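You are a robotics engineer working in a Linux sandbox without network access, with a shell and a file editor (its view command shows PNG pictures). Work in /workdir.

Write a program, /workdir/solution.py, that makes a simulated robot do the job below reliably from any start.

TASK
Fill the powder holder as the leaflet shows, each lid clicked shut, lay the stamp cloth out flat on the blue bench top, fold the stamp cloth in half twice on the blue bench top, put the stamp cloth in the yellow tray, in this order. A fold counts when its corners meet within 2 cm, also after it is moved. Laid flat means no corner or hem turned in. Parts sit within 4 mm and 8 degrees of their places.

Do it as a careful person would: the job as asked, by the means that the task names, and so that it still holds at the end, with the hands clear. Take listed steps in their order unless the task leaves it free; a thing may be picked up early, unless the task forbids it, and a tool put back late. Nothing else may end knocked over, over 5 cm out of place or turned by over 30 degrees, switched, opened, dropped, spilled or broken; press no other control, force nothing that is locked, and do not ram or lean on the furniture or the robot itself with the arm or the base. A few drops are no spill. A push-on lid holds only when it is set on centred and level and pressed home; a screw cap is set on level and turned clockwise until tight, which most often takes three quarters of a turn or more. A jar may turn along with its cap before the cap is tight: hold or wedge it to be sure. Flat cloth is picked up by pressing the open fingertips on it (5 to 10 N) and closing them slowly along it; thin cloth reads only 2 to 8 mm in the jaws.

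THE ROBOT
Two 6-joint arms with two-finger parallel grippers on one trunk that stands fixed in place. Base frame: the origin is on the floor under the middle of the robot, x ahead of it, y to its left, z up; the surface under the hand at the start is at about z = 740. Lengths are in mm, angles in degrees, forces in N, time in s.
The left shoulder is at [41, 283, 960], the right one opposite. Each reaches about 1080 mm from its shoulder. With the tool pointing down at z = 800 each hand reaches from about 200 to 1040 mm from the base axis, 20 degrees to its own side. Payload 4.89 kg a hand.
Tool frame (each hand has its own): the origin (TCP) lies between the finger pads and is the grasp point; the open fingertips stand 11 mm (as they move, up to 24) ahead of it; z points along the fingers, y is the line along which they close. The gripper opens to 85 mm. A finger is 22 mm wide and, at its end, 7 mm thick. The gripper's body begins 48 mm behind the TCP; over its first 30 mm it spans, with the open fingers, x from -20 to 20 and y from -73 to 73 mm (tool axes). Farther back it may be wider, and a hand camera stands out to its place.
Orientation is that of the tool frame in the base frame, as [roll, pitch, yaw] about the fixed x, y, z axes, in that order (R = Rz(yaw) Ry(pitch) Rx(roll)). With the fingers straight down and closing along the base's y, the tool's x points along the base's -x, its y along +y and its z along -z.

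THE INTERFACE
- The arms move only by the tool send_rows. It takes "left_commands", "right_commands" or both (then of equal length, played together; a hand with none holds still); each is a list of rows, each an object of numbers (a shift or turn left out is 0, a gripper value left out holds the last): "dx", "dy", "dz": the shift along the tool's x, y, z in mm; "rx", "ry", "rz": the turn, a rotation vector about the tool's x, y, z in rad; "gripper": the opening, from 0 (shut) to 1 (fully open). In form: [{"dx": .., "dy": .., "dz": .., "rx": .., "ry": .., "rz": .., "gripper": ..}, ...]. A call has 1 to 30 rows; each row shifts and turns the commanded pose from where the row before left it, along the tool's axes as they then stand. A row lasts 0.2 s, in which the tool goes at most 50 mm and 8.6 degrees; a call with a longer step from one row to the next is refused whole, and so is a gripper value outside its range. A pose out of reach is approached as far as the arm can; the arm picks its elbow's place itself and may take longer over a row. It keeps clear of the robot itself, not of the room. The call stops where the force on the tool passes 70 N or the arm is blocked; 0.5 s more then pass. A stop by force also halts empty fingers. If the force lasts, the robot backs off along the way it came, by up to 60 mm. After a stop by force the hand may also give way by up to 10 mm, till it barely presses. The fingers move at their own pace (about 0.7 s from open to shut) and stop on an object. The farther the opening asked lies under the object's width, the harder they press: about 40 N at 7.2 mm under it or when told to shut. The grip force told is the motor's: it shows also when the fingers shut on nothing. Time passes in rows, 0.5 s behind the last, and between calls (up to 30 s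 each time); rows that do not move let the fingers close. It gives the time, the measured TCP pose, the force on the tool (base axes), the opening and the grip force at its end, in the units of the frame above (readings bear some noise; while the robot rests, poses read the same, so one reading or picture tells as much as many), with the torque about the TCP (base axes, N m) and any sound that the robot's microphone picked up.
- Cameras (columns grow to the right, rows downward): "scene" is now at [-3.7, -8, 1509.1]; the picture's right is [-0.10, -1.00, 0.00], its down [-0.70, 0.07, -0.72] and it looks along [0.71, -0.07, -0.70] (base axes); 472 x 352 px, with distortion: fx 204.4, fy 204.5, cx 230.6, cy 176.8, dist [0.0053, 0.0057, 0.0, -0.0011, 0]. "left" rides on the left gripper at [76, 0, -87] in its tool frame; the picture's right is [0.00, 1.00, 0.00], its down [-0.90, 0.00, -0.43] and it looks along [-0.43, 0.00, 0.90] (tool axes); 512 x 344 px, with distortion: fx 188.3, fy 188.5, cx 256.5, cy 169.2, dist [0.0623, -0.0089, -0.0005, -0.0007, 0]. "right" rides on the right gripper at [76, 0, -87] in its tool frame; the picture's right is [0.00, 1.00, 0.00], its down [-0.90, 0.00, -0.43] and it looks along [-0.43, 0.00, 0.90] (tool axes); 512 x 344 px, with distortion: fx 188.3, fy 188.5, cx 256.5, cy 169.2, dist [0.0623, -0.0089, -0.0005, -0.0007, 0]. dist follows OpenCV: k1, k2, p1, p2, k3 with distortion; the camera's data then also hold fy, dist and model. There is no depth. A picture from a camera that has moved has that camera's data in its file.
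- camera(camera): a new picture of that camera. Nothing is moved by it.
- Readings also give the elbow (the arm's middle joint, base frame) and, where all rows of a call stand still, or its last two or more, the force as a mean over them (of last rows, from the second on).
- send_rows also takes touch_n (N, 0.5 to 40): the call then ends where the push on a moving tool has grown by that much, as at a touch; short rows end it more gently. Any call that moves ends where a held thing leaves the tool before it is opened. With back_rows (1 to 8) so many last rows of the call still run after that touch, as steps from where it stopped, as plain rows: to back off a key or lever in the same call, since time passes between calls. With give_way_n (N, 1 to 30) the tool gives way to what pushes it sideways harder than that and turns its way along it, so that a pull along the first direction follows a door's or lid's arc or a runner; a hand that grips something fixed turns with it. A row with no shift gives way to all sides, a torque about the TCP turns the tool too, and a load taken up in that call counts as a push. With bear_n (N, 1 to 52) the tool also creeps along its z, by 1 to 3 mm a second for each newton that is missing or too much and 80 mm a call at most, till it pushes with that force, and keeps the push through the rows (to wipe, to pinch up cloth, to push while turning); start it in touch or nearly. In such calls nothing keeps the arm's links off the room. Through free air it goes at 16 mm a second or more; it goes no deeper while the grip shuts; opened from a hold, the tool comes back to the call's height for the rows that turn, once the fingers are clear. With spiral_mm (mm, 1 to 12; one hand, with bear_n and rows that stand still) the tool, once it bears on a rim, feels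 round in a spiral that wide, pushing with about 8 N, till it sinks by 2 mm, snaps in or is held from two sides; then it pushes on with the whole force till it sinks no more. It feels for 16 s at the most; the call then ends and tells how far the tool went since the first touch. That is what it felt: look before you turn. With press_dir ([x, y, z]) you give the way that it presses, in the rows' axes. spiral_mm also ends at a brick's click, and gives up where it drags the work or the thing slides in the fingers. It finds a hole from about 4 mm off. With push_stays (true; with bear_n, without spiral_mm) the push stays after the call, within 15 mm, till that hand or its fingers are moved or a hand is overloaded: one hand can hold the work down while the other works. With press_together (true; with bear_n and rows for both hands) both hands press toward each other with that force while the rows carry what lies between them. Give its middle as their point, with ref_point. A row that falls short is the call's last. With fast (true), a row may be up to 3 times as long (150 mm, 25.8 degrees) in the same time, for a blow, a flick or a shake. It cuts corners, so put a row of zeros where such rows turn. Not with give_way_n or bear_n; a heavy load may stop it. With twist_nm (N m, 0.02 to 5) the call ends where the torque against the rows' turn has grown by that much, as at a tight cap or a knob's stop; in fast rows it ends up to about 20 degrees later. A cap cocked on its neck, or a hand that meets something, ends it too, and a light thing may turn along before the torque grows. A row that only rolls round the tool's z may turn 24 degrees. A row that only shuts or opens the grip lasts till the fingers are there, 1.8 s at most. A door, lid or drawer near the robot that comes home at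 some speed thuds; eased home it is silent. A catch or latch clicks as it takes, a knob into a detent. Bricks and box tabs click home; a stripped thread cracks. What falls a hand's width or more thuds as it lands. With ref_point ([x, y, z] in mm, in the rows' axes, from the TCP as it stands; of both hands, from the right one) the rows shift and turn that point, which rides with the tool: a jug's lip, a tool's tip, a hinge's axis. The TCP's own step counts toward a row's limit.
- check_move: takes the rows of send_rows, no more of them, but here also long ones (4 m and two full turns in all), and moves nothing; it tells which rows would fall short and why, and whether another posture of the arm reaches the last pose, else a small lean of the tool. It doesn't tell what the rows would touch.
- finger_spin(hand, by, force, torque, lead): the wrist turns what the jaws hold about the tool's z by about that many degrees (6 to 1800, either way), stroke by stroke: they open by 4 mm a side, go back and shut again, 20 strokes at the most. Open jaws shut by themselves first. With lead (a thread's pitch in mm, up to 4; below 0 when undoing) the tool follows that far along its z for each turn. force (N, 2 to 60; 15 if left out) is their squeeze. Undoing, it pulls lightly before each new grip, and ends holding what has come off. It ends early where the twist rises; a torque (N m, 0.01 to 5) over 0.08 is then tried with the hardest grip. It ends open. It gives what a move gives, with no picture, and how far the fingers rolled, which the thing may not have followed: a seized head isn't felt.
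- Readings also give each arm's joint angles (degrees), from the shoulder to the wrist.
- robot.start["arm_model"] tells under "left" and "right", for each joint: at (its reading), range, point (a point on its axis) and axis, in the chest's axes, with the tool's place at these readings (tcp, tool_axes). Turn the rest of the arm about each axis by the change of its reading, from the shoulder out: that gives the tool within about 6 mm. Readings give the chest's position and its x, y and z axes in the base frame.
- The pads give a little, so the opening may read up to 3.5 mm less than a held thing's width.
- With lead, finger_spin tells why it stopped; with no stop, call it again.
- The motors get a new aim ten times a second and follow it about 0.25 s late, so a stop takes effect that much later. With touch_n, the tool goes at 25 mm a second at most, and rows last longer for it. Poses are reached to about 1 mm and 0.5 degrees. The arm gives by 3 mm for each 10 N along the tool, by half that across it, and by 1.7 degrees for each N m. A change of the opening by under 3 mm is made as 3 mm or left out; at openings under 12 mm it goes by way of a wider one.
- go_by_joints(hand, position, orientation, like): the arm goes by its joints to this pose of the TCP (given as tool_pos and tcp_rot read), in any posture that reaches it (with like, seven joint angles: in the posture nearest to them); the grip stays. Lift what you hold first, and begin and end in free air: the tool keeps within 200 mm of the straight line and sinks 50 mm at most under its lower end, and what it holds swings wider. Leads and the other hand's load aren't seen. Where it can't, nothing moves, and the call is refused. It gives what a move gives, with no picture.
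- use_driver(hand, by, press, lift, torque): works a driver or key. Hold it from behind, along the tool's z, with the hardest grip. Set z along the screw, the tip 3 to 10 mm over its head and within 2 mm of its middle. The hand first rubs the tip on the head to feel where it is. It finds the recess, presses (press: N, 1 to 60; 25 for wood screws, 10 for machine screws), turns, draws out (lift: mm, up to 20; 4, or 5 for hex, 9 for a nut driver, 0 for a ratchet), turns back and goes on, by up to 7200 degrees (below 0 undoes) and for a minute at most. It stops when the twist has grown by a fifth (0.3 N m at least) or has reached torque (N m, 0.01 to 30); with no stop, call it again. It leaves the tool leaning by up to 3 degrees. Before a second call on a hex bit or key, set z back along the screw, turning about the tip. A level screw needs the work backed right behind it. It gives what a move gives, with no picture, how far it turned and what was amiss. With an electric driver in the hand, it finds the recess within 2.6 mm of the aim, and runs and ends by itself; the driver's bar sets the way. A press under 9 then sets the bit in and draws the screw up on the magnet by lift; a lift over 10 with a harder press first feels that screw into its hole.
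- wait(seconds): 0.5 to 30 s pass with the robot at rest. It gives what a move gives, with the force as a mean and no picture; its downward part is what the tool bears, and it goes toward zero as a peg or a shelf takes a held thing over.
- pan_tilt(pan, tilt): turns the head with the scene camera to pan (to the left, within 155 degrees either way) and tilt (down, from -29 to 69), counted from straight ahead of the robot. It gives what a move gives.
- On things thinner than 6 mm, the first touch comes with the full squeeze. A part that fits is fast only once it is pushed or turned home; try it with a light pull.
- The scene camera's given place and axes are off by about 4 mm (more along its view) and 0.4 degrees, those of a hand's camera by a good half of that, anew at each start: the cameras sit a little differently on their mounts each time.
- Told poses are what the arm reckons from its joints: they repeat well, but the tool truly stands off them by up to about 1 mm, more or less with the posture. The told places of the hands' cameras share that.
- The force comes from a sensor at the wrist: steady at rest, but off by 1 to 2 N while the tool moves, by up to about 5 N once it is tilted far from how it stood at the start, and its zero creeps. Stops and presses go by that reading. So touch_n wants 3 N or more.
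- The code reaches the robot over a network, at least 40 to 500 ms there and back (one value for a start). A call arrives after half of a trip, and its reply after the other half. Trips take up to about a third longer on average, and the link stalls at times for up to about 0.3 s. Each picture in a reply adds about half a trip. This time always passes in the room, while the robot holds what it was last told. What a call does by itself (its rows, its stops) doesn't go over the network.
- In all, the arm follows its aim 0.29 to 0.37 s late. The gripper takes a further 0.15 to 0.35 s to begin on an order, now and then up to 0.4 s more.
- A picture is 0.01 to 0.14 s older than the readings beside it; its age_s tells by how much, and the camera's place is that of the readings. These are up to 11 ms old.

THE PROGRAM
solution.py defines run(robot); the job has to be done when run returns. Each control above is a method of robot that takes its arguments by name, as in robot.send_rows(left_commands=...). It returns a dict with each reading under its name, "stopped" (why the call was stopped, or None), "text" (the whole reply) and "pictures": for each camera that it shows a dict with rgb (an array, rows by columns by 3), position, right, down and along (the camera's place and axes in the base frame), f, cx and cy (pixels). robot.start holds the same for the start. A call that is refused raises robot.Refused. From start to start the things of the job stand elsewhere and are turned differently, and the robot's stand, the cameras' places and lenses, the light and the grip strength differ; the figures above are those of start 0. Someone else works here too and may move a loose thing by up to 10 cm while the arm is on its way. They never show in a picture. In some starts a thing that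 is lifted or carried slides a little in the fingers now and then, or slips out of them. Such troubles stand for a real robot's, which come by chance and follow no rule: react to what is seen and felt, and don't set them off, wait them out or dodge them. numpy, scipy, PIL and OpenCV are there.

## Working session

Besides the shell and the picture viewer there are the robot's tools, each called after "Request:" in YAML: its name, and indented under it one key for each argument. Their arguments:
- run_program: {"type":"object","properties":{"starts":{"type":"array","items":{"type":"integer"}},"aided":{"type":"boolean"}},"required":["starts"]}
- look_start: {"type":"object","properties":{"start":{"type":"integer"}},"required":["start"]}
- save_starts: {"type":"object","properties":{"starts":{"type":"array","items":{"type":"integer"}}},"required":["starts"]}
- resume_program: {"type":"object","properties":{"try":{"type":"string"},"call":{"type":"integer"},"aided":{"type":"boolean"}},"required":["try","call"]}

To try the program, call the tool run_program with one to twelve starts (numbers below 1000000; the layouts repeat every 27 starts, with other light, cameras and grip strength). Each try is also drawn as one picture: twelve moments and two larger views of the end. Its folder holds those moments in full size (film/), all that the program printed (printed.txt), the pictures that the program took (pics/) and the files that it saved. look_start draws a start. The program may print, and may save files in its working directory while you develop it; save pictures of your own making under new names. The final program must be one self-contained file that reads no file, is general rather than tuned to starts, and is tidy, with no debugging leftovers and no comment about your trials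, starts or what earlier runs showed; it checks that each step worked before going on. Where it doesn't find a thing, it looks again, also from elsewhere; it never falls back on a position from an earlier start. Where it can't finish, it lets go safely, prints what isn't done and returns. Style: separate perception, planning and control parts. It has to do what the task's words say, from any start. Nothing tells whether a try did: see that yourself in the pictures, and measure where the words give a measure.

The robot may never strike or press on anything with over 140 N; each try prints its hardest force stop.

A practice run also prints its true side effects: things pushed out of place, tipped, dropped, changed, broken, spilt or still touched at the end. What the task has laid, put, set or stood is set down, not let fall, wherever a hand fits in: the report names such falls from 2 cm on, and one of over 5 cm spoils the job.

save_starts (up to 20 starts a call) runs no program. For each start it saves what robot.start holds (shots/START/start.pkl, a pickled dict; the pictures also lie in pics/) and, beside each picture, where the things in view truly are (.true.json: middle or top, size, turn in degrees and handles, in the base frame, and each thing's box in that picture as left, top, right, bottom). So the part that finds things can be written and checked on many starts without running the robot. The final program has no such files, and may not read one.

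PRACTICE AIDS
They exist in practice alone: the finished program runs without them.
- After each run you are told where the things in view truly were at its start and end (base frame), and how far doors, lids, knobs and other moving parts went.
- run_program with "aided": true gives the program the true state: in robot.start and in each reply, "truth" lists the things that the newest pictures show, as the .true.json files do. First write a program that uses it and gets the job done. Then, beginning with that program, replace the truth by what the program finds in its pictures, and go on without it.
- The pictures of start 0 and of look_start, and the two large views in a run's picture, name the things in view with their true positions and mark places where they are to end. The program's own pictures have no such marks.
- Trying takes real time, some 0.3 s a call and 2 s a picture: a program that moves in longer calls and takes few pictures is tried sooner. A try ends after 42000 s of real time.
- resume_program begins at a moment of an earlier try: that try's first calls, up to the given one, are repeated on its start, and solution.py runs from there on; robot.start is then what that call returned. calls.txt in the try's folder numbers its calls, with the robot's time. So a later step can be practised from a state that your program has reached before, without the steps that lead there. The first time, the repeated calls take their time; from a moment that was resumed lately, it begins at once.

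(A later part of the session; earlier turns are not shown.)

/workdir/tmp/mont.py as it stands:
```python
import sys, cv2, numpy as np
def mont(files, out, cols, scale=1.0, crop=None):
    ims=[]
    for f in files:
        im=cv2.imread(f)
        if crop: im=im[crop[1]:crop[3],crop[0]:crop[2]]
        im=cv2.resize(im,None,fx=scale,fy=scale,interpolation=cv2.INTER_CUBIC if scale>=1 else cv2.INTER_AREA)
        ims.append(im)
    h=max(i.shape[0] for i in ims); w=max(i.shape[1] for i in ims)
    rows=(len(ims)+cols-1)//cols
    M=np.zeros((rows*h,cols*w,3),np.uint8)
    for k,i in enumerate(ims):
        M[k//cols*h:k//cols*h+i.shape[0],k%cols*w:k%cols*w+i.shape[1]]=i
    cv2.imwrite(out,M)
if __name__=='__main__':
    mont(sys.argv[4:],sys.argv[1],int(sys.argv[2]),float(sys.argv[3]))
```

View /workdir/tmp/a.png

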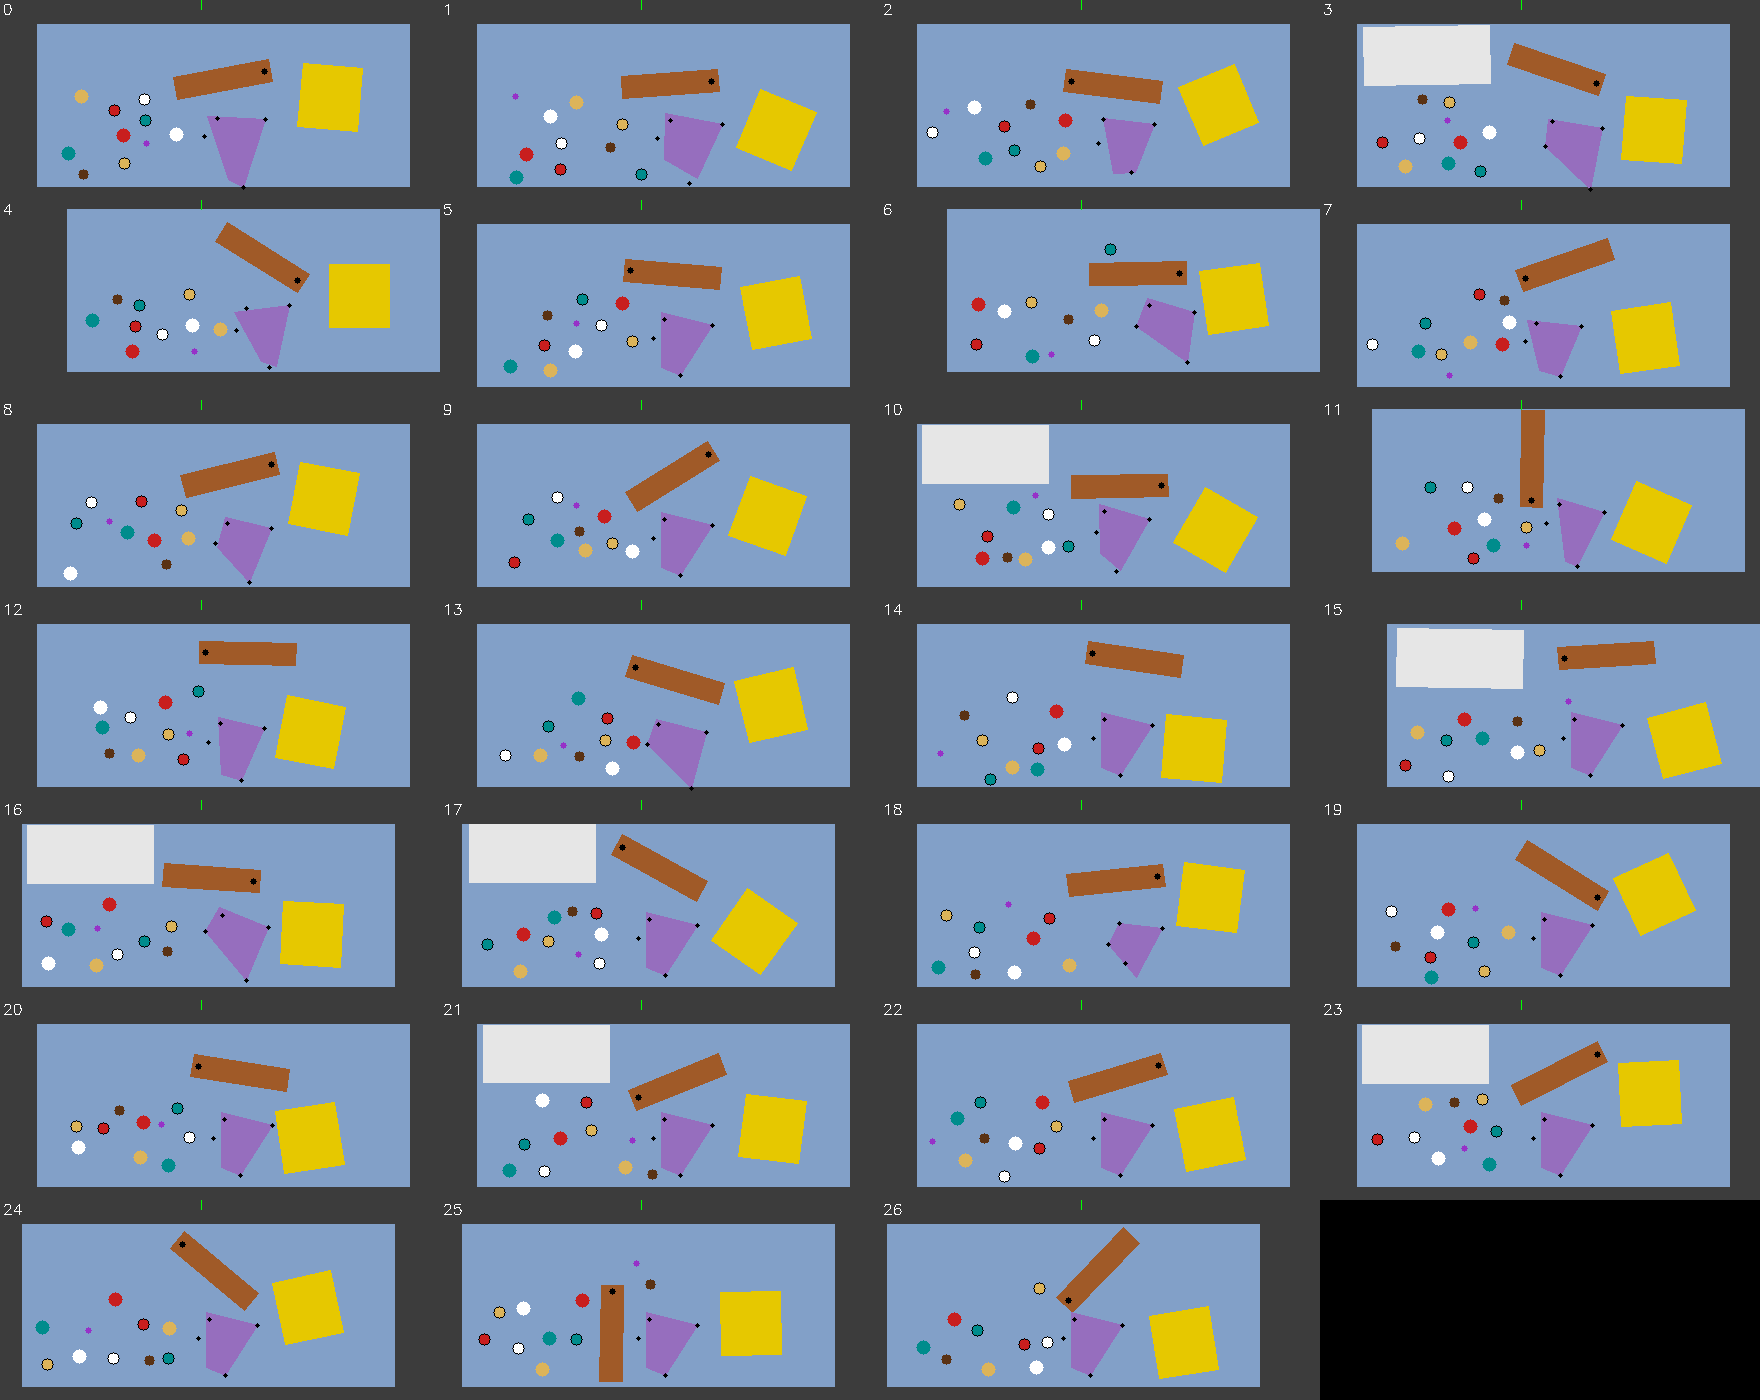

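```bash
cd /workdir; mkdir -p dev; cat > dev/base0.py <<'E'
import numpy as np, cv2, pickle, time, os
from scipy.spatial.transform import Rotation as Rot

def rpy(r): return Rot.from_euler('xyz', r, degrees=True).as_matrix()
def down(yaw=0.0, lean=0.0):
    """tool down; yaw about base z; lean>0 swings the fingertips away from the camera side"""
    return Rot.from_euler('z', yaw, degrees=True).as_matrix() @ Rot.from_euler('y', -lean, degrees=True).as_matrix() @ np.diag([-1., 1, -1])
class Bot:
    def __init__(s, robot):
        s.r = robot; s.last = robot.start; s.n=0
    def pose(s, h): return np.array(s.last[h+'_tool_pos'], float), rpy(s.last[h+'_tcp_rot'])
    def rows(s, h, p, R=None, grip=None, step=45., n=None, start=None):
        p0, R0 = start or s.pose(h)
        R = R0 if R is None else R
        rv = Rot.from_matrix(R0.T @ R).as_rotvec()
        d = np.array(p, float) - p0
        n = n or max(1, int(np.ceil(max(np.linalg.norm(d)/step, np.degrees(np.linalg.norm(rv))/8))))
        out = []
        for k in range(n):
            Rk = R0 @ Rot.from_rotvec(rv*k/n).as_matrix()
            t = Rk.T @ d / n
            row = dict(dx=t[0], dy=t[1], dz=t[2], rx=rv[0]/n, ry=rv[1]/n, rz=rv[2]/n)
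            if grip is not None: row['gripper'] = grip/85.
            out.append({a: float(b) for a, b in row.items()})
        return out
    def send(s, h, rows, **kw):
        for k in range(0, len(rows), 30):
            s.last = s.r.send_rows(**{h+'_commands': rows[k:k+30]}, **kw)
            if s.last['stopped']: print('STOP', s.last['stopped']); break
        return s.last
    def move(s, h, p, R=None, grip=None, step=45., **kw):
        return s.send(h, s.rows(h, p, R, grip, step), **kw)
    def shot(s, cam, name=None):
        r = s.r.camera(camera=cam)
        pic = r['pictures'][cam]
        if name: pickle.dump(r, open(name+'.pkl', 'wb'))
        return pic
E
cat > dev/e1.py <<'E'
def run(robot):
    b = Bot(robot)
    print(os.getcwd(), os.listdir('.'))
    print([k for k in robot.start]); print(robot.start.get('truth'))
    T = {t['name']: t for t in robot.start['truth']}
    by = T['blue bench top']['top']
    r = b.move('left', [by[0]+30, by[1]+390, 950], down(0, 25))
    print(r['text']); print(list(r), list(r['pictures']))
    b.shot('left')
    b.move('left', [by[0]+30, by[1]+390, 1000], down(0, 10)); b.shot('left')
    b.move('left', [by[0]+60, by[1]+290, 880], down(0, 15)); b.shot('left')
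    b.move('left', [by[0]+0, by[1]+290, 900], down(0, 0))
    b.move('left', [by[0]-30, by[1]+290, 870], down(0, -20)); b.shot('left')
    h = T['powder holder']['centre']
    b.move('left', [700, 300, 1000], down(0, 0))
    r=b.move('right', [h[0]+60, h[1], 850], down(0, -15)); b.shot('right')
    print(r['text'])
    c = T['stamp cloth']['centre']
    b.move('right', [c[0]+90, c[1], 880], down(0, -20)); b.shot('right')
    r=robot.check_move(right_commands=b.rows('right',[1200,0,800],down(0,0),n=5)); print(r)
    r=robot.camera(camera='scene'); print(r['text'])
E
cat dev/base0.py dev/e1.py > solution.py
```

```text
(no output)
```

Request:
run_program:
  starts: [0]
  aided: true

```text
start 0: the program ran to its end; ended at 14 s after 16 calls; force stops 0; side effects: none; picture: runs/003_start0/film.png
truly, at the start (base frame, mm): powder holder middle [955.0, -74.0, 749.0], turned -79.0 degrees; champagne powder jar middle [674.0, 254.0, 757.0], turned 85.0 degrees; white powder jar middle [888.0, 189.0, 757.0], turned -171.0 degrees; teal powder jar middle [818.0, 186.0, 757.0], turned -174.0 degrees; ruby powder jar middle [852.0, 288.0, 757.0], turned -60.0 degrees; anti static dabber middle [742.0, 183.0, 776.0], turned -162.0 degrees; powder brush middle [639.0, 392.0, 776.0], turned 37.0 degrees; gold jar lid middle [897.0, 397.0, 746.0], turned -177.0 degrees; white jar lid middle [772.0, 82.0, 746.0], turned 94.0 degrees; teal jar lid middle [707.0, 441.0, 746.0], turned -73.0 degrees; red jar lid middle [770.0, 259.0, 746.0], turned 154.0 degrees; stamp cloth middle [747.0, -94.0, 753.0], its own corners [[764.0, -11.0, 741.0], [824.0, -54.0, 741.0], [821.0, -214.0, 741.0], [594.0, -141.0, 741.0]], 45% lying open; blue bench top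 top [869.0, -75.0, 740.0], turned -90.0 degrees; cloth tray top [895.0, -431.0, 744.0], turned -95.0 degrees; yellow tray middle [895.0, -431.0, 751.0], turned -95.0 degrees
truly, at the end (base frame, mm): powder holder middle [955.0, -74.0, 749.0], turned -79.0 degrees; champagne powder jar middle [674.0, 254.0, 757.0], turned 85.0 degrees; white powder jar middle [888.0, 189.0, 757.0], turned -171.0 degrees; teal powder jar middle [818.0, 186.0, 757.0], turned -174.0 degrees; ruby powder jar middle [852.0, 288.0, 757.0], turned -60.0 degrees; anti static dabber middle [742.0, 183.0, 776.0], turned -162.0 degrees; powder brush middle [639.0, 392.0, 776.0], turned 37.0 degrees; gold jar lid middle [897.0, 397.0, 746.0], turned -177.0 degrees; white jar lid middle [772.0, 82.0, 746.0], turned 94.0 degrees; teal jar lid middle [707.0, 441.0, 746.0], turned -73.0 degrees; red jar lid middle [770.0, 259.0, 746.0], turned 154.0 degrees; stamp cloth middle [747.0, -94.0, 753.0], its own corners [[764.0, -11.0, 741.0], [824.0, -54.0, 741.0], [821.0, -214.0, 741.0], [594.0, -141.0, 741.0]], 45% lying open; blue bench top top [869.0, -75.0, 740.0], turned -90.0 degrees; cloth tray top [895.0, -431.0, 744.0], turned -95.0 degrees; yellow tray middle [895.0, -431.0, 751.0], turned -95.0 degrees; powder leaflet middle [1039.0, 320.0, 873.0], turned -90.0 degrees
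hort by 74.0 mm and 2.0 degrees; no clear posture reaches the last pose from here)', 'truth': [{'name': 'powder holder', 'centre': [955.0, -74.0, 749.0], 'size': [322.0, 74.0, 18.0], 'yaw': -79.0, 'tilt': 0, 'foot_top_z': [740.0, 758.0]}, {'name': 'champagne powder jar', 'centre': [674.0, 254.0, 757.0], 'size': [42.0, 42.0, 34.0], 'yaw': 85.0, 'tilt': 0, 'foot_top_z': [740.0, 774.0]}, {'name': 'white powder jar', 'centre': [888.0, 189.0, 757.0], 'size': [42.0, 42.0, 34.0], 'yaw': -171.0, 'tilt': 0, 'foot_top_z': [740.0, 774.0]}, {'name': 'teal powder jar', 'centre': [818.0, 186.0, 757.0], 'size': [42.0, 42.0, 34.0], 'yaw': -174.0, 'tilt': 0, 'foot_top_z': [740.0, 774.0]}, {'name': 'ruby powder jar', 'centre': [852.0, 288.0, 757.0], 'size': [42.0, 42.0, 34.0], 'yaw': -60.0, 'tilt': 0, 'foot_top_z': [740.0, 774.0]}, {'name': 'anti static dabber', 'centre': [742.0, 183.0, 776.0], 'size': [22.0, 22.0, 71.0], 'yaw': -162.0, 'tilt': 0, 'foot_top_z': [740.0, 811.0]}, {'name': 'powder brush', 'centre': [639.0, 392.0, 776.0], 'size': [30.0, 30.0, 72.0], 'yaw': 37.0, 'tilt': 0, 'foot_top_z': [740.0, 812.0]}, {'name': 'gold jar lid', 'centre': [897.0, 397.0, 746.0], 'size': [44.0, 44.0, 13.0], 'yaw': -177.0, 'tilt': 0, 'foot_top_z': [740.0, 753.0]}, {'name': 'white jar lid', 'centre': [772.0, 82.0, 746.0], 'size': [44.0, 44.0, 13.0], 'yaw': 94.0, 'tilt': 0, 'foot_top_z': [740.0, 753.0]}, {'name': 'teal jar lid', 'centre': [707.0, 441.0, 746.0], 'size': [44.0, 44.0, 13.0], 'yaw': -73.0, 'tilt': 0, 'foot_top_z': [740.0, 753.0]}, {'name': 'red jar lid', 'centre': [770.0, 259.0, 746.0], 'size': [44.0, 44.0, 13.0], 'yaw': 154.0, 'tilt': 0, 'foot_top_z': [740.0, 753.0]}, {'name': 'stamp cloth', 'centre': [747.0, -94.0, 753.0], 'corners': [[623.0, -93.0, 747.0], [594.0, -141.0, 741.0], [821.0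, -214.0, 741.0], [831.0, -23.0, 753.0]], 'top_z': 785.0, 'own_corners': [[764.0, -11.0, 741.0], [824.0, -54.0, 741.0], [821.0, -214.0, 741.0], [594.0, -141.0, 741.0]], 'lies_open': 0.45}, {'name': 'blue bench top', 'top': [869.0, -75.0, 740.0], 'size': [1240.0, 538.0], 'yaw': -90.0}, {'name': 'cloth tray', 'top': [895.0, -431.0, 744.0], 'size': [194.0, 204.0], 'yaw': -95.0}, {'name': 'yellow tray', 'centre': [895.0, -431.0, 751.0], 'size': [200.0, 210.0, 22.0], 'yaw': -95.0, 'tilt': 0, 'foot_top_z': [740.0, 762.0]}, {'name': 'powder leaflet', 'centre': [1039.0, 320.0, 873.0], 'size': [420.0, 193.0, 265.0], 'yaw': -90.0, 'tilt': 0, 'foot_top_z': [740.0, 1005.0]}], 'pictures': {}}
taken
```

```bash
cd /workdir; ls -R runs; cut -c1-700 runs/003_start0/printed.txt; cat runs/003_start0/calls.txt | cut -c1-200
```

```text
runs:
003_start0

runs/003_start0:
calls.txt
film
film.png
pics
printed.txt
solution.py

runs/003_start0/film:
00_0s.png
01_0s.png
02_5s.png
03_5s.png
04_5s.png
05_10s.png
06_10s.png
07_14s.png
08_14s.png
09_14s.png
10_14s.png
11_14s.png

runs/003_start0/pics:
000_left.json
000_left.png
000_right.json
000_right.png
000_scene.json
000_scene.png
002_left.json
002_left.png
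004_left.json
004_left.png
006_left.json
006_left.png
010_left.json
010_left.png
014_right.json
014_right.png
016_right.json
016_right.png
018_scene.json
018_scene.png
/workdir/runs/003_start0 ['.link', 'solution.py', 'printed.txt', 'pics']
['stopped', 'text', 'clock', 'left_tool_pos', 'left_tcp_rot', 'left_contact_force', 'left_wrist_torque', 'left_width', 'left_grip_force', 'left_joint angles', 'left_elbow', 'right_tool_pos', 'right_tcp_rot', 'right_contact_force', 'right_wrist_torque', 'right_width', 'right_grip_force', 'right_joint angles', 'right_elbow', 'chest position', 'chest axes', 'head pan, tilt', 'truth', 'pictures', 'arm_model']
[{'name': 'powder holder', 'centre': [955.0, -74.0, 749.0], 'size': [322.0, 74.0, 18.0], 'yaw': -79.0, 'tilt': 0, 'foot_top_z': [740.0, 758.0]}, {'name': 'champagne powder jar', 'centre': [674.0, 254.0, 757.0], 'size': [42.0, 42.0, 34.0], 'yaw': 85.0, 'tilt': 0, 'foot_top_z': [740.0, 774.0]}, {'name': 'white powder jar', 'centre': [888.0, 189.0, 757.0], 'size': [42.0, 42.0, 34.0], 'yaw': -171.0, 'tilt': 0, 'foot_top_z': [740.0, 774.0]}, {'name': 'teal powder jar', 'centre': [818.0, 186.0, 757.0], 'size': [42.0, 42.0, 34.0], 'yaw': -174.0, 'tilt': 0, 'foot_top_z': [740.0, 774.0]}, {'name': 'ruby powder jar', 'centre': [852.0, 288.0, 757.0], 'size': [42.0, 42.0, 34.0], 'yaw': -60.0, 'tilt': 0,
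clock: 2.3
left_tool_pos: [898.8, 315.5, 949.8]
left_tcp_rot: [179.8, 24.7, 180.0]
left_contact_force: [-1.7, 1.1, 0.5]
left_wrist_torque: [-0.15, -0.2, -0.06]
left_width: 85.0
left_grip_force: 0.1
left_joint angles: [-2.3, 41.3, 0.0, 71.4, 137.5, 89.3, -2.1]
left_elbow: [340.9, 424.0, 1279.0]
right_tool_pos: [614.6, -329.4, 1059.6]
right_tcp_rot: [179.9, 0.0, -179.9]
right_contact_force: [-0.2, -0.1, -0.3]
right_wrist_torque: [0.02, -0.02, -0.01]
right_width: 85.0
right_grip_force: 0.2
right_joint angles: [-4.5, 8.4, 0.0, 93.3, 101.7, 90.0, -4.6]
right_elbow: [122.0, -418.0, 1380.1]
left joints allow a turn about the tool's z of: [170.0, -170.0]
chest position: [0.1, -0.1, 960.0]
chest axes: [[1.0, 0.0, 0.0002], [0.0, 1.0, 0.0001], [-0.0002, -0.0001, 1.0]]
head pan, tilt: [-5.5, 44.3]
['stopped', 'text', 'clock', 'left_tool_pos', 'left_tcp_rot', 'left_contact_force', 'left_wrist_torque', 'left_width', 'left_grip_force', 'left_joint angles', 'left_elbow', 'right_tool_pos', 'right_tcp_rot', 'right_contact_force', 'right_wrist_torque', 'right_width', 'right_grip_force', 'right_joint angles', 'right_elbow', "left joints allow a turn about the tool's z of", 'chest position', 'chest axes', 'head pan, tilt', 'truth', 'pictures'] []
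clock: 12.8
left_tool_pos: [701.6, 299.7, 1000.6]
left_tcp_rot: [179.9, -0.3, 180.0]
left_contact_force: [-0.2, 0.0, 0.0]
left_wrist_torque: [-0.03, -0.03, -0.02]
left_width: 85.0
left_grip_force: 0.2
left_joint angles: [-1.2, 22.7, 0.0, 83.5, 105.9, 90.1, -1.2]
left_elbow: [223.9, 416.0, 1352.0]
right_tool_pos: [878.1, -161.4, 921.1]
right_tcp_rot: [-179.8, -9.4, -179.9]
right_contact_force: [-0.8, 0.4, -0.1]
right_wrist_torque: [-0.06, -0.09, 0.0]
right_width: 85.0
right_grip_force: 0.0
right_joint angles: [8.2, 72.7, 0.0, 4.2, 67.4, 88.8, 8.0]
right_elbow: [461.3, -355.1, 1087.1]
right hand out of reach, approached as far as the arm can: row 8 (row 8: joint 3 at its end (1 is at the shoulder); short by 5.0 mm and 0.0 degrees)
right joints allow a turn about the tool's z of: [160.0, -180.0]
chest position: [0.2, 0.0, 960.0]
chest axes: [[1.0, 0.0001, 0.0], [-0.0001, 1.0, 0.0001], [0.0, -0.0001, 1.0]]
head pan, tilt: [-5.5, 44.3]
{'stopped': None, 'text': 'right hand would fall short: row 1, 2, 3, 4, 5 (row 1: joint 3 at its end (1 is at the shoulder); short by 74.0 mm and 2.0 degrees; no clear posture reaches the last pose from here)', 'right hand would fall short': 'row 1, 2, 3, 4, 5 (row 1: joint 3 at its end (1 is at the shoulder); short by 74.0 mm and 2.0 degrees; no clear posture reaches the last pose from here)', 'truth': [{'name': 'powder holder', 'centre': [955.0, -74.0, 749.0], 'size': [322.0, 74.0, 18.0], 'yaw': -79.0, 'tilt': 0, 'foot_top_z': [740.0, 758.0]}, {'name': 'champagne powder jar', 'centre': [674.0, 254.0, 757.0], 'size': [42.0, 42.0, 34.0], 'yaw': 85.0, 'tilt': 0, 'foot_top_z': [740.0, 774.0]},
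taken
1 2.3 s send_rows
2 2.3 s camera
3 3.4 s send_rows
4 3.5 s camera
5 5.0 s send_rows
6 5.0 s camera
7 6.4 s send_rows
8 7.6 s send_rows
9 7.7 s camera
10 10.2 s send_rows
11 12.8 s send_rows
12 12.8 s camera
13 13.7 s send_rows
14 13.8 s camera
15 13.9 s check_move
16 13.9 s camera
```

```bash
cd /workdir; P=runs/003_start0/pics; python3 tmp/mont.py tmp/a.png 2 1.8 $P/002_left.png $P/004_left.png $P/006_left.png $P/010_left.png $P/014_right.png $P/016_right.png
```

```text
(no output)
```

View /workdir/tmp/a.png

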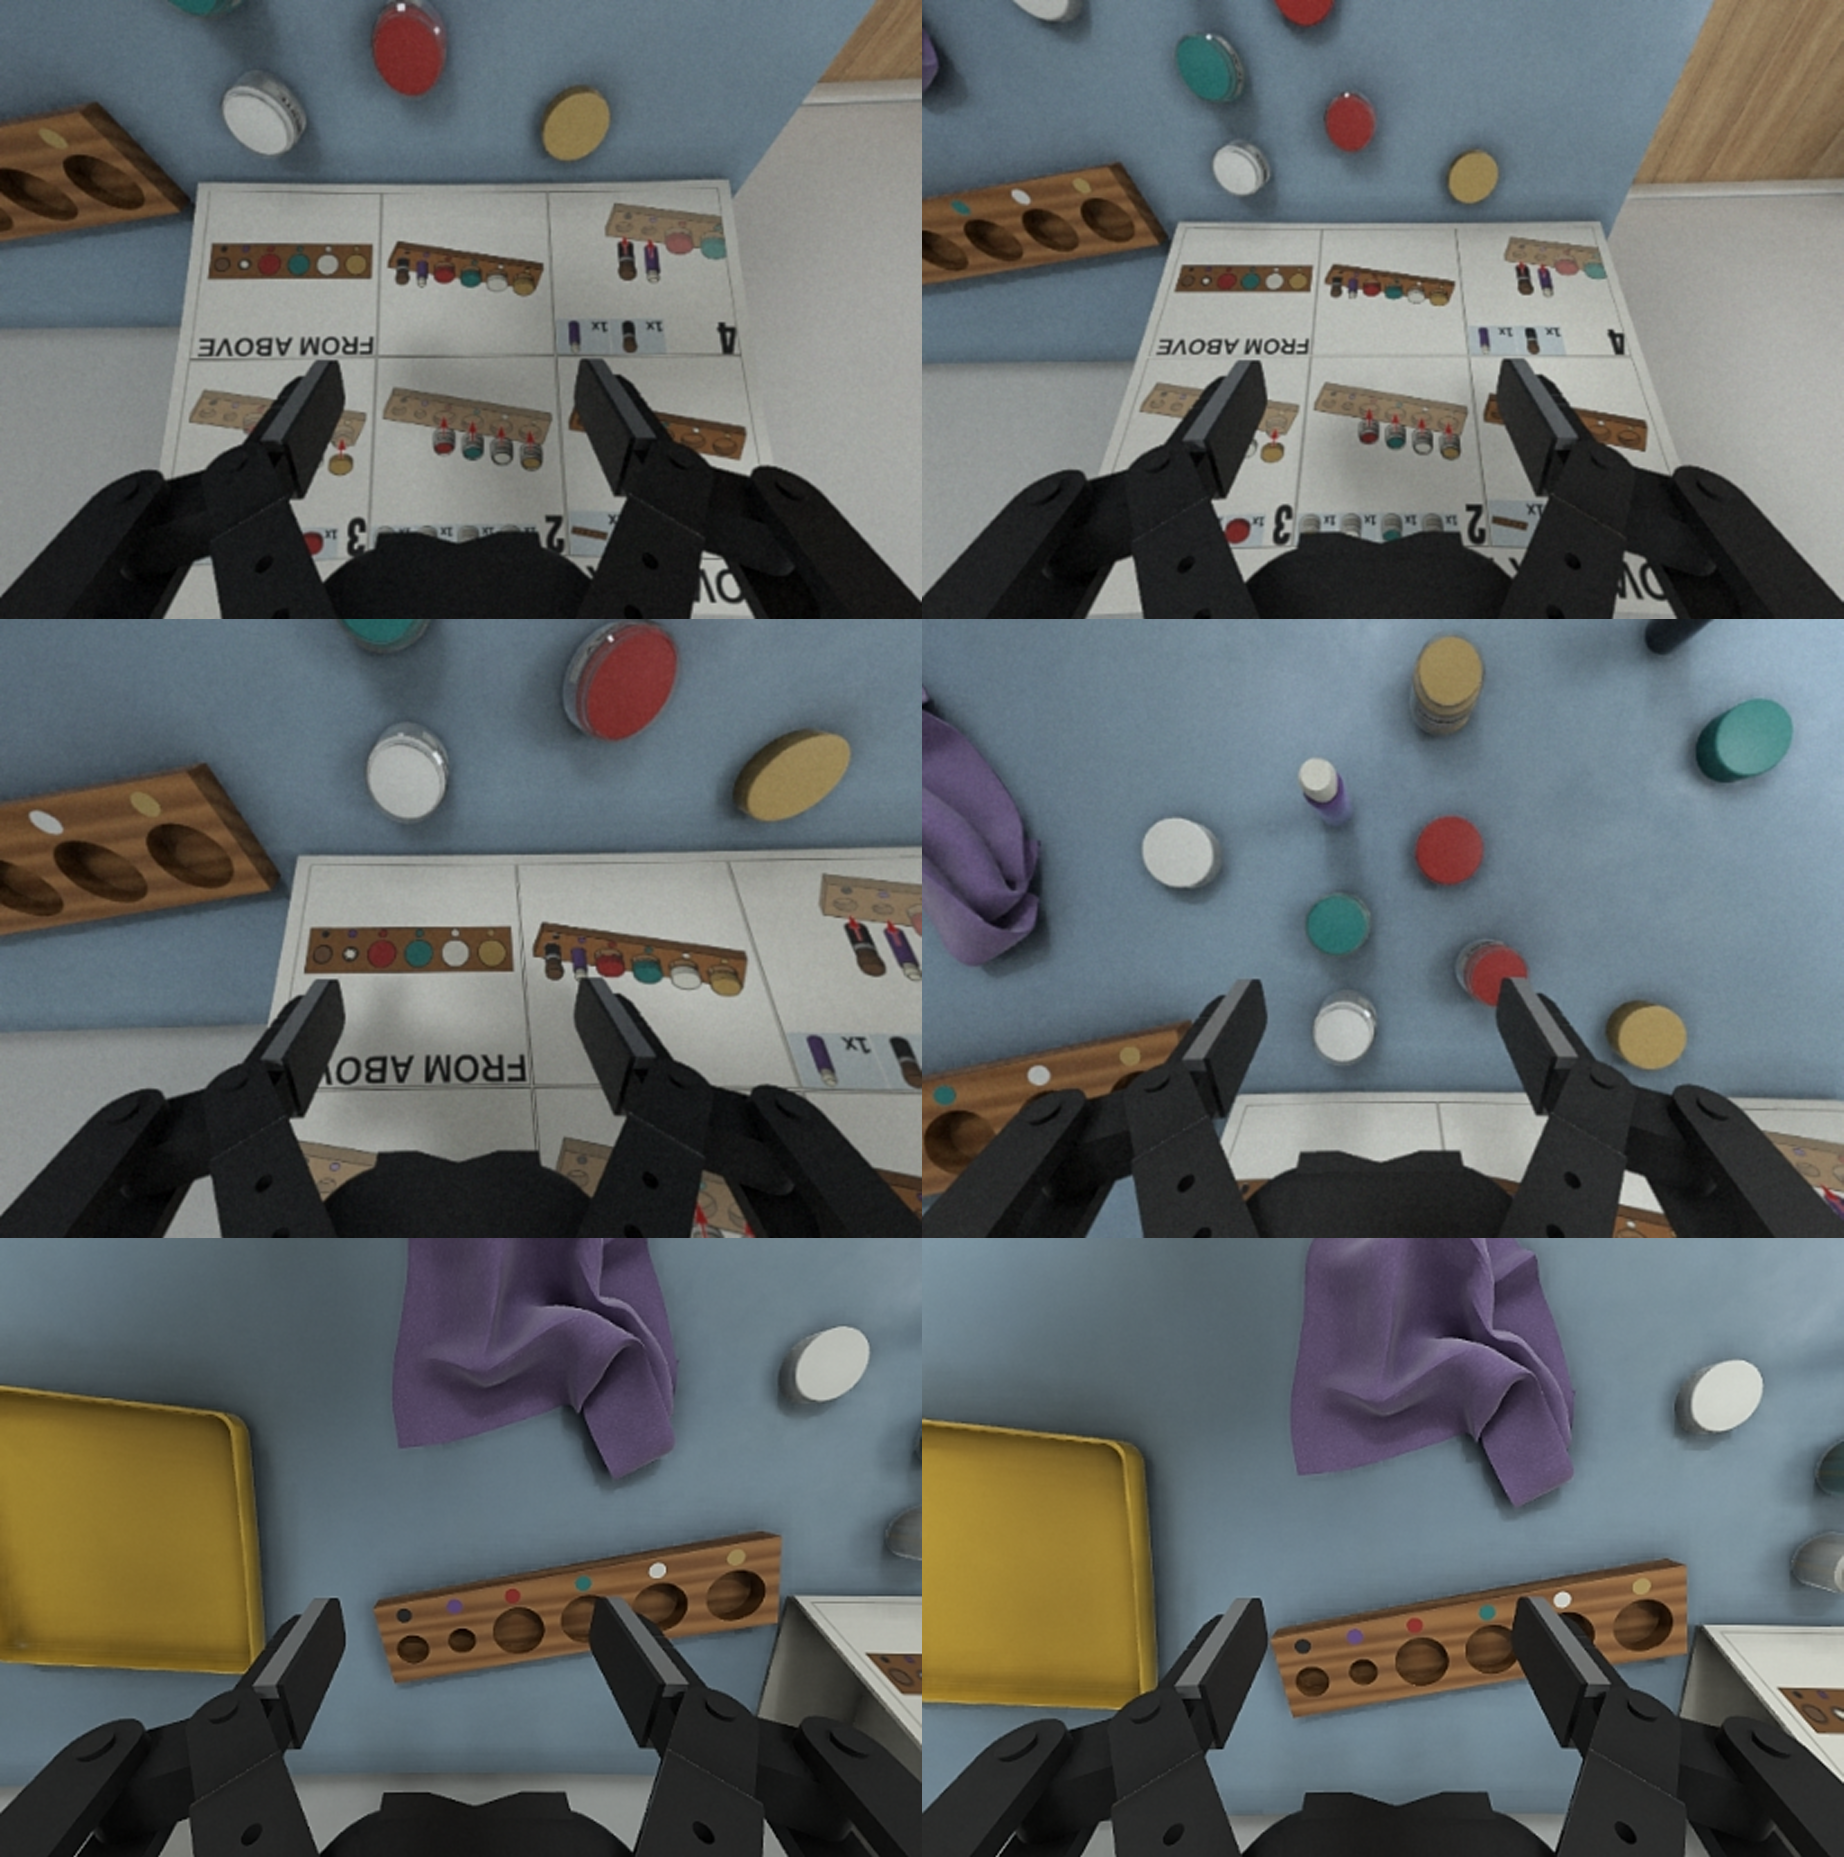

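```bash
cd /workdir; cat > dev/e2.py <<'E'
def rep(b, tag, h):
    r=b.last
    print(f"{tag}: t={r['clock']} real={time.time()-T0:.0f} p={r[h+'_tool_pos']} rot={r[h+'_tcp_rot']} F={r[h+'_contact_force']} w={r[h+'_width']} g={r[h+'_grip_force']} q6={r[h+'_joint angles'][-1]} stop={r['stopped']}", {k:v for k,v in r.items() if k not in KEYS and 'allow' not in k})
def run(robot):
    global T0, KEYS
    T0=time.time(); KEYS=set(robot.start)
    b = Bot(robot)
    T = {t['name']: t for t in robot.start['truth']}
    by = T['blue bench top']['top']
    # leaflet
    b.move('left', [800, by[1]+390, 1000], down(0, 0))
    for dy in (500,390,280):
        b.move('left', [by[0]+60, by[1]+dy, 1040], down(0, 35)); b.shot('left')
        b.move('left', [by[0]+50, by[1]+dy, 960], down(0, 35)); b.shot('left')
    b.move('left', [700, 400, 1000], down(0, 0))
    rep(b,'leaf','left')
    h='right'
    b.move(h, [700,-330,800], down(0,0), grip=0); rep(b,'above',h)
    for k in range(2):
        b.send(h,[{}]); rep(b,'zero',h)
    b.move(h, [700,-330,740], touch_n=4, step=10); rep(b,'touch',h)
    b.send(h,[{},{}]); rep(b,'zero',h)
    b.send(h,[{'dz':2},{},{}]); rep(b,'+2',h)
    b.send(h,[{'dz':2},{},{}]); rep(b,'+2',h)
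    b.send(h,[{},{}]); rep(b,'zero',h)
    b.send(h,[{'dz':-2},{},{}]); rep(b,'-2',h)
    for w in (85,60,45,30,15):
        b.move(h, [700,-330,775], grip=w); b.send(h,[{},{},{}])
        b.move(h, [700,-330,740], touch_n=4, step=10); b.send(h,[{},{}]); rep(b,'touch w',h)
    b.move(h, [700,-330,800], grip=40)
    # cloth corner
    c=np.array(T['stamp cloth']['own_corners'][2])
    p=c+[-18,18,0]
    b.move(h, [p[0],p[1],800], down(45,0)); b.shot(h)
    b.move(h, [p[0],p[1],745], touch_n=4, step=10); rep(b,'touch',h)
    b.send(h,[{'gripper':g} for g in np.linspace(0.45,0,8)]+[{},{}], bear_n=7); rep(b,'pinch',h); b.shot(h)
    b.move(h,[p[0],p[1],820],step=20); rep(b,'lift',h); b.shot(h)
    b.move(h,[750,-120,1150],step=30); rep(b,'lift',h); b.shot(h); b.shot('scene')
    print([t for t in b.last['truth'] if 'corners' in t])
    b.last=robot.wait(seconds=2); b.shot('scene'); rep(b,'wait',h)
    print([t for t in b.last['truth'] if 'corners' in t])
E
cat dev/base0.py dev/e2.py > solution.py
```

```text
(no output)
```

Request:
run_program:
  starts: [0]
  aided: true

```text
start 0: the program ran to its end; ended at 70 s after 56 calls; force stops 0; side effects: stamp cloth is still touched; picture: runs/004_start0/film.png
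truly, at the start (base frame, mm): powder holder middle [955.0, -74.0, 749.0], turned -79.0 degrees; champagne powder jar middle [674.0, 254.0, 757.0], turned 85.0 degrees; white powder jar middle [888.0, 189.0, 757.0], turned -171.0 degrees; teal powder jar middle [818.0, 186.0, 757.0], turned -174.0 degrees; ruby powder jar middle [852.0, 288.0, 757.0], turned -60.0 degrees; anti static dabber middle [742.0, 183.0, 776.0], turned -162.0 degrees; powder brush middle [639.0, 392.0, 776.0], turned 37.0 degrees; gold jar lid middle [897.0, 397.0, 746.0], turned -177.0 degrees; white jar lid middle [772.0, 82.0, 746.0], turned 94.0 degrees; teal jar lid middle [707.0, 441.0, 746.0], turned -73.0 degrees; red jar lid middle [770.0, 259.0, 746.0], turned 154.0 degrees; stamp cloth middle [747.0, -94.0, 753.0], its own corners [[764.0, -11.0, 741.0], [824.0, -54.0, 741.0], [821.0, -214.0, 741.0], [594.0, -141.0, 741.0]], 45% lying open; blue bench top top [869.0, -75.0, 740.0], turned -90.0 degrees; cloth tray top [895.0, -431.0, 744.0], turned -95.0 degrees; yellow tray middle [895.0, -431.0, 751.0], turned -95.0 degrees
truly, at the end (base frame, mm): powder holder middle [955.0, -74.0, 749.0], turned -79.0 degrees; champagne powder jar middle [674.0, 254.0, 757.0], turned 85.0 degrees; white powder jar middle [888.0, 189.0, 757.0], turned -171.0 degrees; teal powder jar middle [818.0, 186.0, 757.0], turned -174.0 degrees; ruby powder jar middle [852.0, 288.0, 757.0], turned -60.0 degrees; anti static dabber middle [742.0, 183.0, 776.0], turned -162.0 degrees; powder brush middle [639.0, 392.0, 776.0], turned 37.0 degrees; gold jar lid middle [897.0, 397.0, 746.0], turned -177.0 degrees; white jar lid middle [772.0, 82.0, 746.0], turned 94.0 degrees; teal jar lid middle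 [707.0, 441.0, 746.0], turned -73.0 degrees; red jar lid middle [770.0, 259.0, 746.0], turned 154.0 degrees; stamp cloth middle [745.0, -124.0, 954.0], its own corners [[688.0, -76.0, 786.0], [790.0, -182.0, 871.0], [764.0, -136.0, 1114.0], [725.0, -164.0, 918.0]], 13% lying open; blue bench top top [869.0, -75.0, 740.0], turned -90.0 degrees; cloth tray top [895.0, -431.0, 744.0], turned -95.0 degrees; powder leaflet middle [1039.0, 320.0, 873.0], turned -90.0 degrees
 real=116 p=[700.2, -329.6, 763.2] rot=[180.0, 0.0, -179.9] F=[-0.2, -0.2, 0.0] w=30.4 g=0.1 q6=-4.1 stop=None {'left_mean force': [-0.16, -0.02, 0.17], 'right_mean force': [-0.13, -0.36, 0.15]}
STOP stopped in row 3 (right hand): the force on the tool changed by as much as was asked; the commanded pose now lies on the row's line, as far along as the tool got
touch w: t=51.4 real=129 p=[700.4, -330.2, 764.1] rot=[180.0, 0.0, -179.9] F=[-0.1, -0.1, -0.1] w=15.2 g=0.0 q6=-4.1 stop=None {'left_mean force': [-0.18, -0.04, 0.04], 'right_mean force': [-0.24, 0.11, 0.03]}
STOP stopped in row 5 (right hand): the force on the tool changed by as much as was asked; the commanded pose now lies on the row's line, as far along as the tool got
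touch: t=57.3 real=148 p=[803.1, -196.4, 763.8] rot=[-179.9, 0.2, -135.0] F=[-0.6, 0.0, 1.4] w=40.6 g=0.5 q6=-38.2 stop=stopped in row 5 (right hand): the force on the tool changed by as much as was asked; the commanded pose now lies on the row's line, as far along as the tool got {'stopped in row 5 (right hand)': "the force on the tool changed by as much as was asked; the commanded pose now lies on the row's line, as far along as the tool got"}
pinch: t=62.3 real=189 p=[803.6, -196.4, 765.2] rot=[-179.8, 0.0, -134.9] F=[-0.1, -0.4, 7.6] w=1.2 g=39.9 q6=-38.3 stop=None {'left_mean force': [0.04, 0.06, 0.15], 'right_mean force': [-0.35, -0.07, 7.41]}
lift: t=63.7 real=203 p=[802.1, -196.4, 816.3] rot=[-179.8, 0.0, -134.9] F=[-0.2, -0.4, -0.9] w=1.2 g=39.9 q6=-38.3 stop=None {}
lift: t=66.8 real=225 p=[750.8, -120.4, 1150.2] rot=[-179.8, -0.1, -134.9] F=[-0.3, -0.1, -1.0] w=1.2 g=39.9 q6=-31.9 stop=None {}
[{'name': 'stamp cloth', 'centre': [749.0, -121.0, 954.0], 'corners': [[743.0, -43.0, 787.0], [700.0, -68.0, 838.0], [716.0, -181.0, 935.0], [769.0, -191.0, 959.0]], 'top_z': 1129.0, 'own_corners': [[743.0, -43.0, 787.0], [755.0, -205.0, 875.0], [764.0, -136.0, 1115.0], [715.0, -180.0, 921.0]], 'lies_open': 0.14}]
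wait: t=69.6 real=248 p=[750.8, -120.4, 1150.3] rot=[-179.8, 0.0, -134.9] F=[-0.3, 0.0, -0.8] w=1.2 g=40.3 q6=-31.9 stop=None {'left_mean force': [-0.07, 0.16, 0.12], 'right_mean force': [-0.25, -0.03, -0.77]}
[{'name': 'stamp cloth', 'centre': [745.0, -124.0, 954.0], 'corners': [[686.0, -80.0, 786.0], [677.0, -126.0, 838.0], [793.0, -181.0, 899.0], [808.0, -142.0, 862.0]], 'top_z': 1129.0, 'own_corners': [[686.0, -80.0, 786.0], [791.0, -181.0, 871.0], [764.0, -136.0, 1114.0], [726.0, -165.0, 918.0]], 'lies_open': 0.13}]
```

```bash
cd /workdir; R=$(ls -d runs/* | tail -1); cut -c1-400 $R/printed.txt; ls $R/pics/*.png
```

```text
leaf: t=12.2 real=33 p=[699.7, 398.8, 1000.4] rot=[-179.7, 0.0, -179.7] F=[0.0, -0.1, -0.3] w=85.0 g=0.0 q6=-9.9 stop=None {}
above: t=14.3 real=38 p=[700.5, -330.1, 799.8] rot=[-180.0, 0.1, -179.9] F=[-0.6, 0.0, 0.0] w=0.0 g=31.2 q6=-4.1 stop=None {}
zero: t=15.2 real=40 p=[700.4, -330.2, 799.8] rot=[-180.0, 0.2, -179.9] F=[-0.6, -0.1, -0.3] w=0.0 g=30.9 q6=-4.1 stop=None {'left_mean force': [-0.06, 0.01, 0.23], 'right_mean force': [-0.54, -0.16, -0.23]}
zero: t=16.0 real=42 p=[700.4, -330.2, 799.8] rot=[-180.0, 0.2, -179.9] F=[-0.5, -0.1, -0.2] w=0.0 g=30.6 q6=-4.1 stop=None {'left_mean force': [-0.06, -0.01, 0.23], 'right_mean force': [-0.53, -0.17, -0.24]}
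STOP stopped in row 5 (right hand): the force on the tool changed by as much as was asked; the commanded pose now lies on the row's line, as far along as the tool got
touch: t=18.5 real=49 p=[700.0, -330.1, 763.9] rot=[-180.0, 0.1, -179.9] F=[-0.2, -0.2, -0.2] w=0.0 g=31.1 q6=-4.1 stop=stopped in row 5 (right hand): the force on the tool changed by as much as was asked; the commanded pose now lies on the row's line, as far along as the tool got {'stopped in row 5 (right hand)': "the force on the tool changed by as much as was asked; the commanded pose now lies 
zero: t=19.6 real=52 p=[700.0, -330.1, 763.9] rot=[-180.0, 0.2, -179.9] F=[-0.4, -0.2, 0.0] w=0.0 g=31.2 q6=-4.1 stop=None {'left_mean force': [-0.03, -0.02, 0.47], 'right_mean force': [-0.35, -0.1, 0.04]}
+2: t=20.8 real=56 p=[700.0, -330.2, 763.8] rot=[-180.0, 0.1, -179.9] F=[-1.3, 0.0, 4.2] w=0.0 g=31.1 q6=-4.1 stop=None {'left_mean force': [-0.05, 0.06, 0.45], 'right_mean force': [-1.34, -0.15, 4.16]}
+2: t=22.1 real=59 p=[700.1, -330.2, 763.8] rot=[-180.0, 0.1, -179.9] F=[-2.5, -0.1, 8.9] w=0.0 g=30.9 q6=-4.1 stop=None {'left_mean force': [-0.05, 0.0, 0.47], 'right_mean force': [-2.55, -0.18, 8.72]}
zero: t=23.2 real=62 p=[700.1, -330.2, 763.8] rot=[-180.0, 0.1, -179.9] F=[-2.3, -0.1, 8.9] w=0.0 g=31.3 q6=-4.1 stop=None {'left_mean force': [-0.01, 0.02, 0.48], 'right_mean force': [-2.53, -0.15, 8.77]}
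-2: t=24.4 real=66 p=[700.1, -330.2, 763.8] rot=[-180.0, 0.1, -179.9] F=[-1.5, -0.1, 4.3] w=0.0 g=30.8 q6=-4.1 stop=None {'left_mean force': [-0.01, -0.03, 0.48], 'right_mean force': [-1.39, -0.1, 4.51]}
STOP stopped in row 4 (right hand): the force on the tool changed by as much as was asked; the commanded pose now lies on the row's line, as far along as the tool got
touch w: t=30.1 real=79 p=[699.8, -330.1, 750.7] rot=[180.0, 0.0, -179.9] F=[-0.4, -0.1, 0.2] w=85.0 g=0.4 q6=-4.1 stop=None {'left_mean force': [0.03, -0.23, -0.04], 'right_mean force': [-0.28, -0.14, 0.41]}
STOP stopped in row 3 (right hand): the force on the tool changed by as much as was asked; the commanded pose now lies on the row's line, as far along as the tool got
touch w: t=35.6 real=92 p=[700.1, -329.4, 758.6] rot=[180.0, 0.0, -179.9] F=[0.1, -0.1, 0.0] w=60.5 g=0.0 q6=-4.0 stop=None {'left_mean force': [-0.04, -0.33, 0.13], 'right_mean force': [0.04, -0.21, 0.25]}
STOP stopped in row 3 (right hand): the force on the tool changed by as much as was asked; the commanded pose now lies on the row's line, as far along as the tool got
touch w: t=40.9 real=105 p=[699.7, -330.2, 761.6] rot=[180.0, 0.0, -179.9] F=[-0.2, 0.0, -0.2] w=45.2 g=0.0 q6=-4.1 stop=None {'left_mean force': [-0.03, -0.14, 0.13], 'right_mean force': [-0.26, -0.12, -0.04]}
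STOP stopped in row 3 (right hand): the force on the tool changed by as much as was asked; the commanded pose now lies on the row's line, as far along as the tool got
touch w: t=46.2 real=116 p=[700.2, -329.6, 763.2] rot=[180.0, 0.0, -179.9] F=[-0.2, -0.2, 0.0] w=30.4 g=0.1 q6=-4.1 stop=None {'left_mean force': [-0.16, -0.02, 0.17], 'right_mean force': [-0.13, -0.36, 0.15]}
STOP stopped in row 3 (right hand): the force on the tool changed by as much as was asked; the commanded pose now lies on the row's line, as far along as the tool got
touch w: t=51.4 real=129 p=[700.4, -330.2, 764.1] rot=[180.0, 0.0, -179.9] F=[-0.1, -0.1, -0.1] w=15.2 g=0.0 q6=-4.1 stop=None {'left_mean force': [-0.18, -0.04, 0.04], 'right_mean force': [-0.24, 0.11, 0.03]}
STOP stopped in row 5 (right hand): the force on the tool changed by as much as was asked; the commanded pose now lies on the row's line, as far along as the tool got
touch: t=57.3 real=148 p=[803.1, -196.4, 763.8] rot=[-179.9, 0.2, -135.0] F=[-0.6, 0.0, 1.4] w=40.6 g=0.5 q6=-38.2 stop=stopped in row 5 (right hand): the force on the tool changed by as much as was asked; the commanded pose now lies on the row's line, as far along as the tool got {'stopped in row 5 (right hand)': "the force on the tool changed by as much as was asked; the commanded pose now lies 
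pinch: t=62.3 real=189 p=[803.6, -196.4, 765.2] rot=[-179.8, 0.0, -134.9] F=[-0.1, -0.4, 7.6] w=1.2 g=39.9 q6=-38.3 stop=None {'left_mean force': [0.04, 0.06, 0.15], 'right_mean force': [-0.35, -0.07, 7.41]}
lift: t=63.7 real=203 p=[802.1, -196.4, 816.3] rot=[-179.8, 0.0, -134.9] F=[-0.2, -0.4, -0.9] w=1.2 g=39.9 q6=-38.3 stop=None {}
lift: t=66.8 real=225 p=[750.8, -120.4, 1150.2] rot=[-179.8, -0.1, -134.9] F=[-0.3, -0.1, -1.0] w=1.2 g=39.9 q6=-31.9 stop=None {}
[{'name': 'stamp cloth', 'centre': [749.0, -121.0, 954.0], 'corners': [[743.0, -43.0, 787.0], [700.0, -68.0, 838.0], [716.0, -181.0, 935.0], [769.0, -191.0, 959.0]], 'top_z': 1129.0, 'own_corners': [[743.0, -43.0, 787.0], [755.0, -205.0, 875.0], [764.0, -136.0, 1115.0], [715.0, -180.0, 921.0]], 'lies_open': 0.14}]
wait: t=69.6 real=248 p=[750.8, -120.4, 1150.3] rot=[-179.8, 0.0, -134.9] F=[-0.3, 0.0, -0.8] w=1.2 g=40.3 q6=-31.9 stop=None {'left_mean force': [-0.07, 0.16, 0.12], 'right_mean force': [-0.25, -0.03, -0.77]}
[{'name': 'stamp cloth', 'centre': [745.0, -124.0, 954.0], 'corners': [[686.0, -80.0, 786.0], [677.0, -126.0, 838.0], [793.0, -181.0, 899.0], [808.0, -142.0, 862.0]], 'top_z': 1129.0, 'own_corners': [[686.0, -80.0, 786.0], [791.0, -181.0, 871.0], [764.0, -136.0, 1114.0], [726.0, -165.0, 918.0]], 'lies_open': 0.13}]
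runs/004_start0/pics/000_left.png
runs/004_start0/pics/000_right.png
runs/004_start0/pics/000_scene.png
runs/004_start0/pics/003_left.png
runs/004_start0/pics/005_left.png
runs/004_start0/pics/008_left.png
runs/004_start0/pics/010_left.png
runs/004_start0/pics/012_left.png
runs/004_start0/pics/014_left.png
runs/004_start0/pics/055_right.png
runs/004_start0/pics/060_right.png
runs/004_start0/pics/062_right.png
runs/004_start0/pics/064_right.png
runs/004_start0/pics/065_scene.png
runs/004_start0/pics/067_scene.png
```

```bash
cd /workdir; P=runs/004_start0/pics; python3 - <<'E'
import cv2,numpy as np
P='/workdir/runs/004_start0/pics/'
a=[cv2.resize(cv2.rotate(cv2.imread(P+f'{k:03d}_left.png'),cv2.ROTATE_180)[90:,60:452],None,fx=2,fy=2,interpolation=cv2.INTER_CUBIC) for k in (3,5,12,14)]
cv2.imwrite('/workdir/tmp/a.png',np.vstack([np.hstack(a[:2]),np.hstack(a[2:])]))
E
python3 tmp/mont.py tmp/b.png 3 1.1 $P/055_right.png $P/060_right.png $P/062_right.png $P/064_right.png $P/065_scene.png $P/067_scene.png
```

```text
(no output)
```

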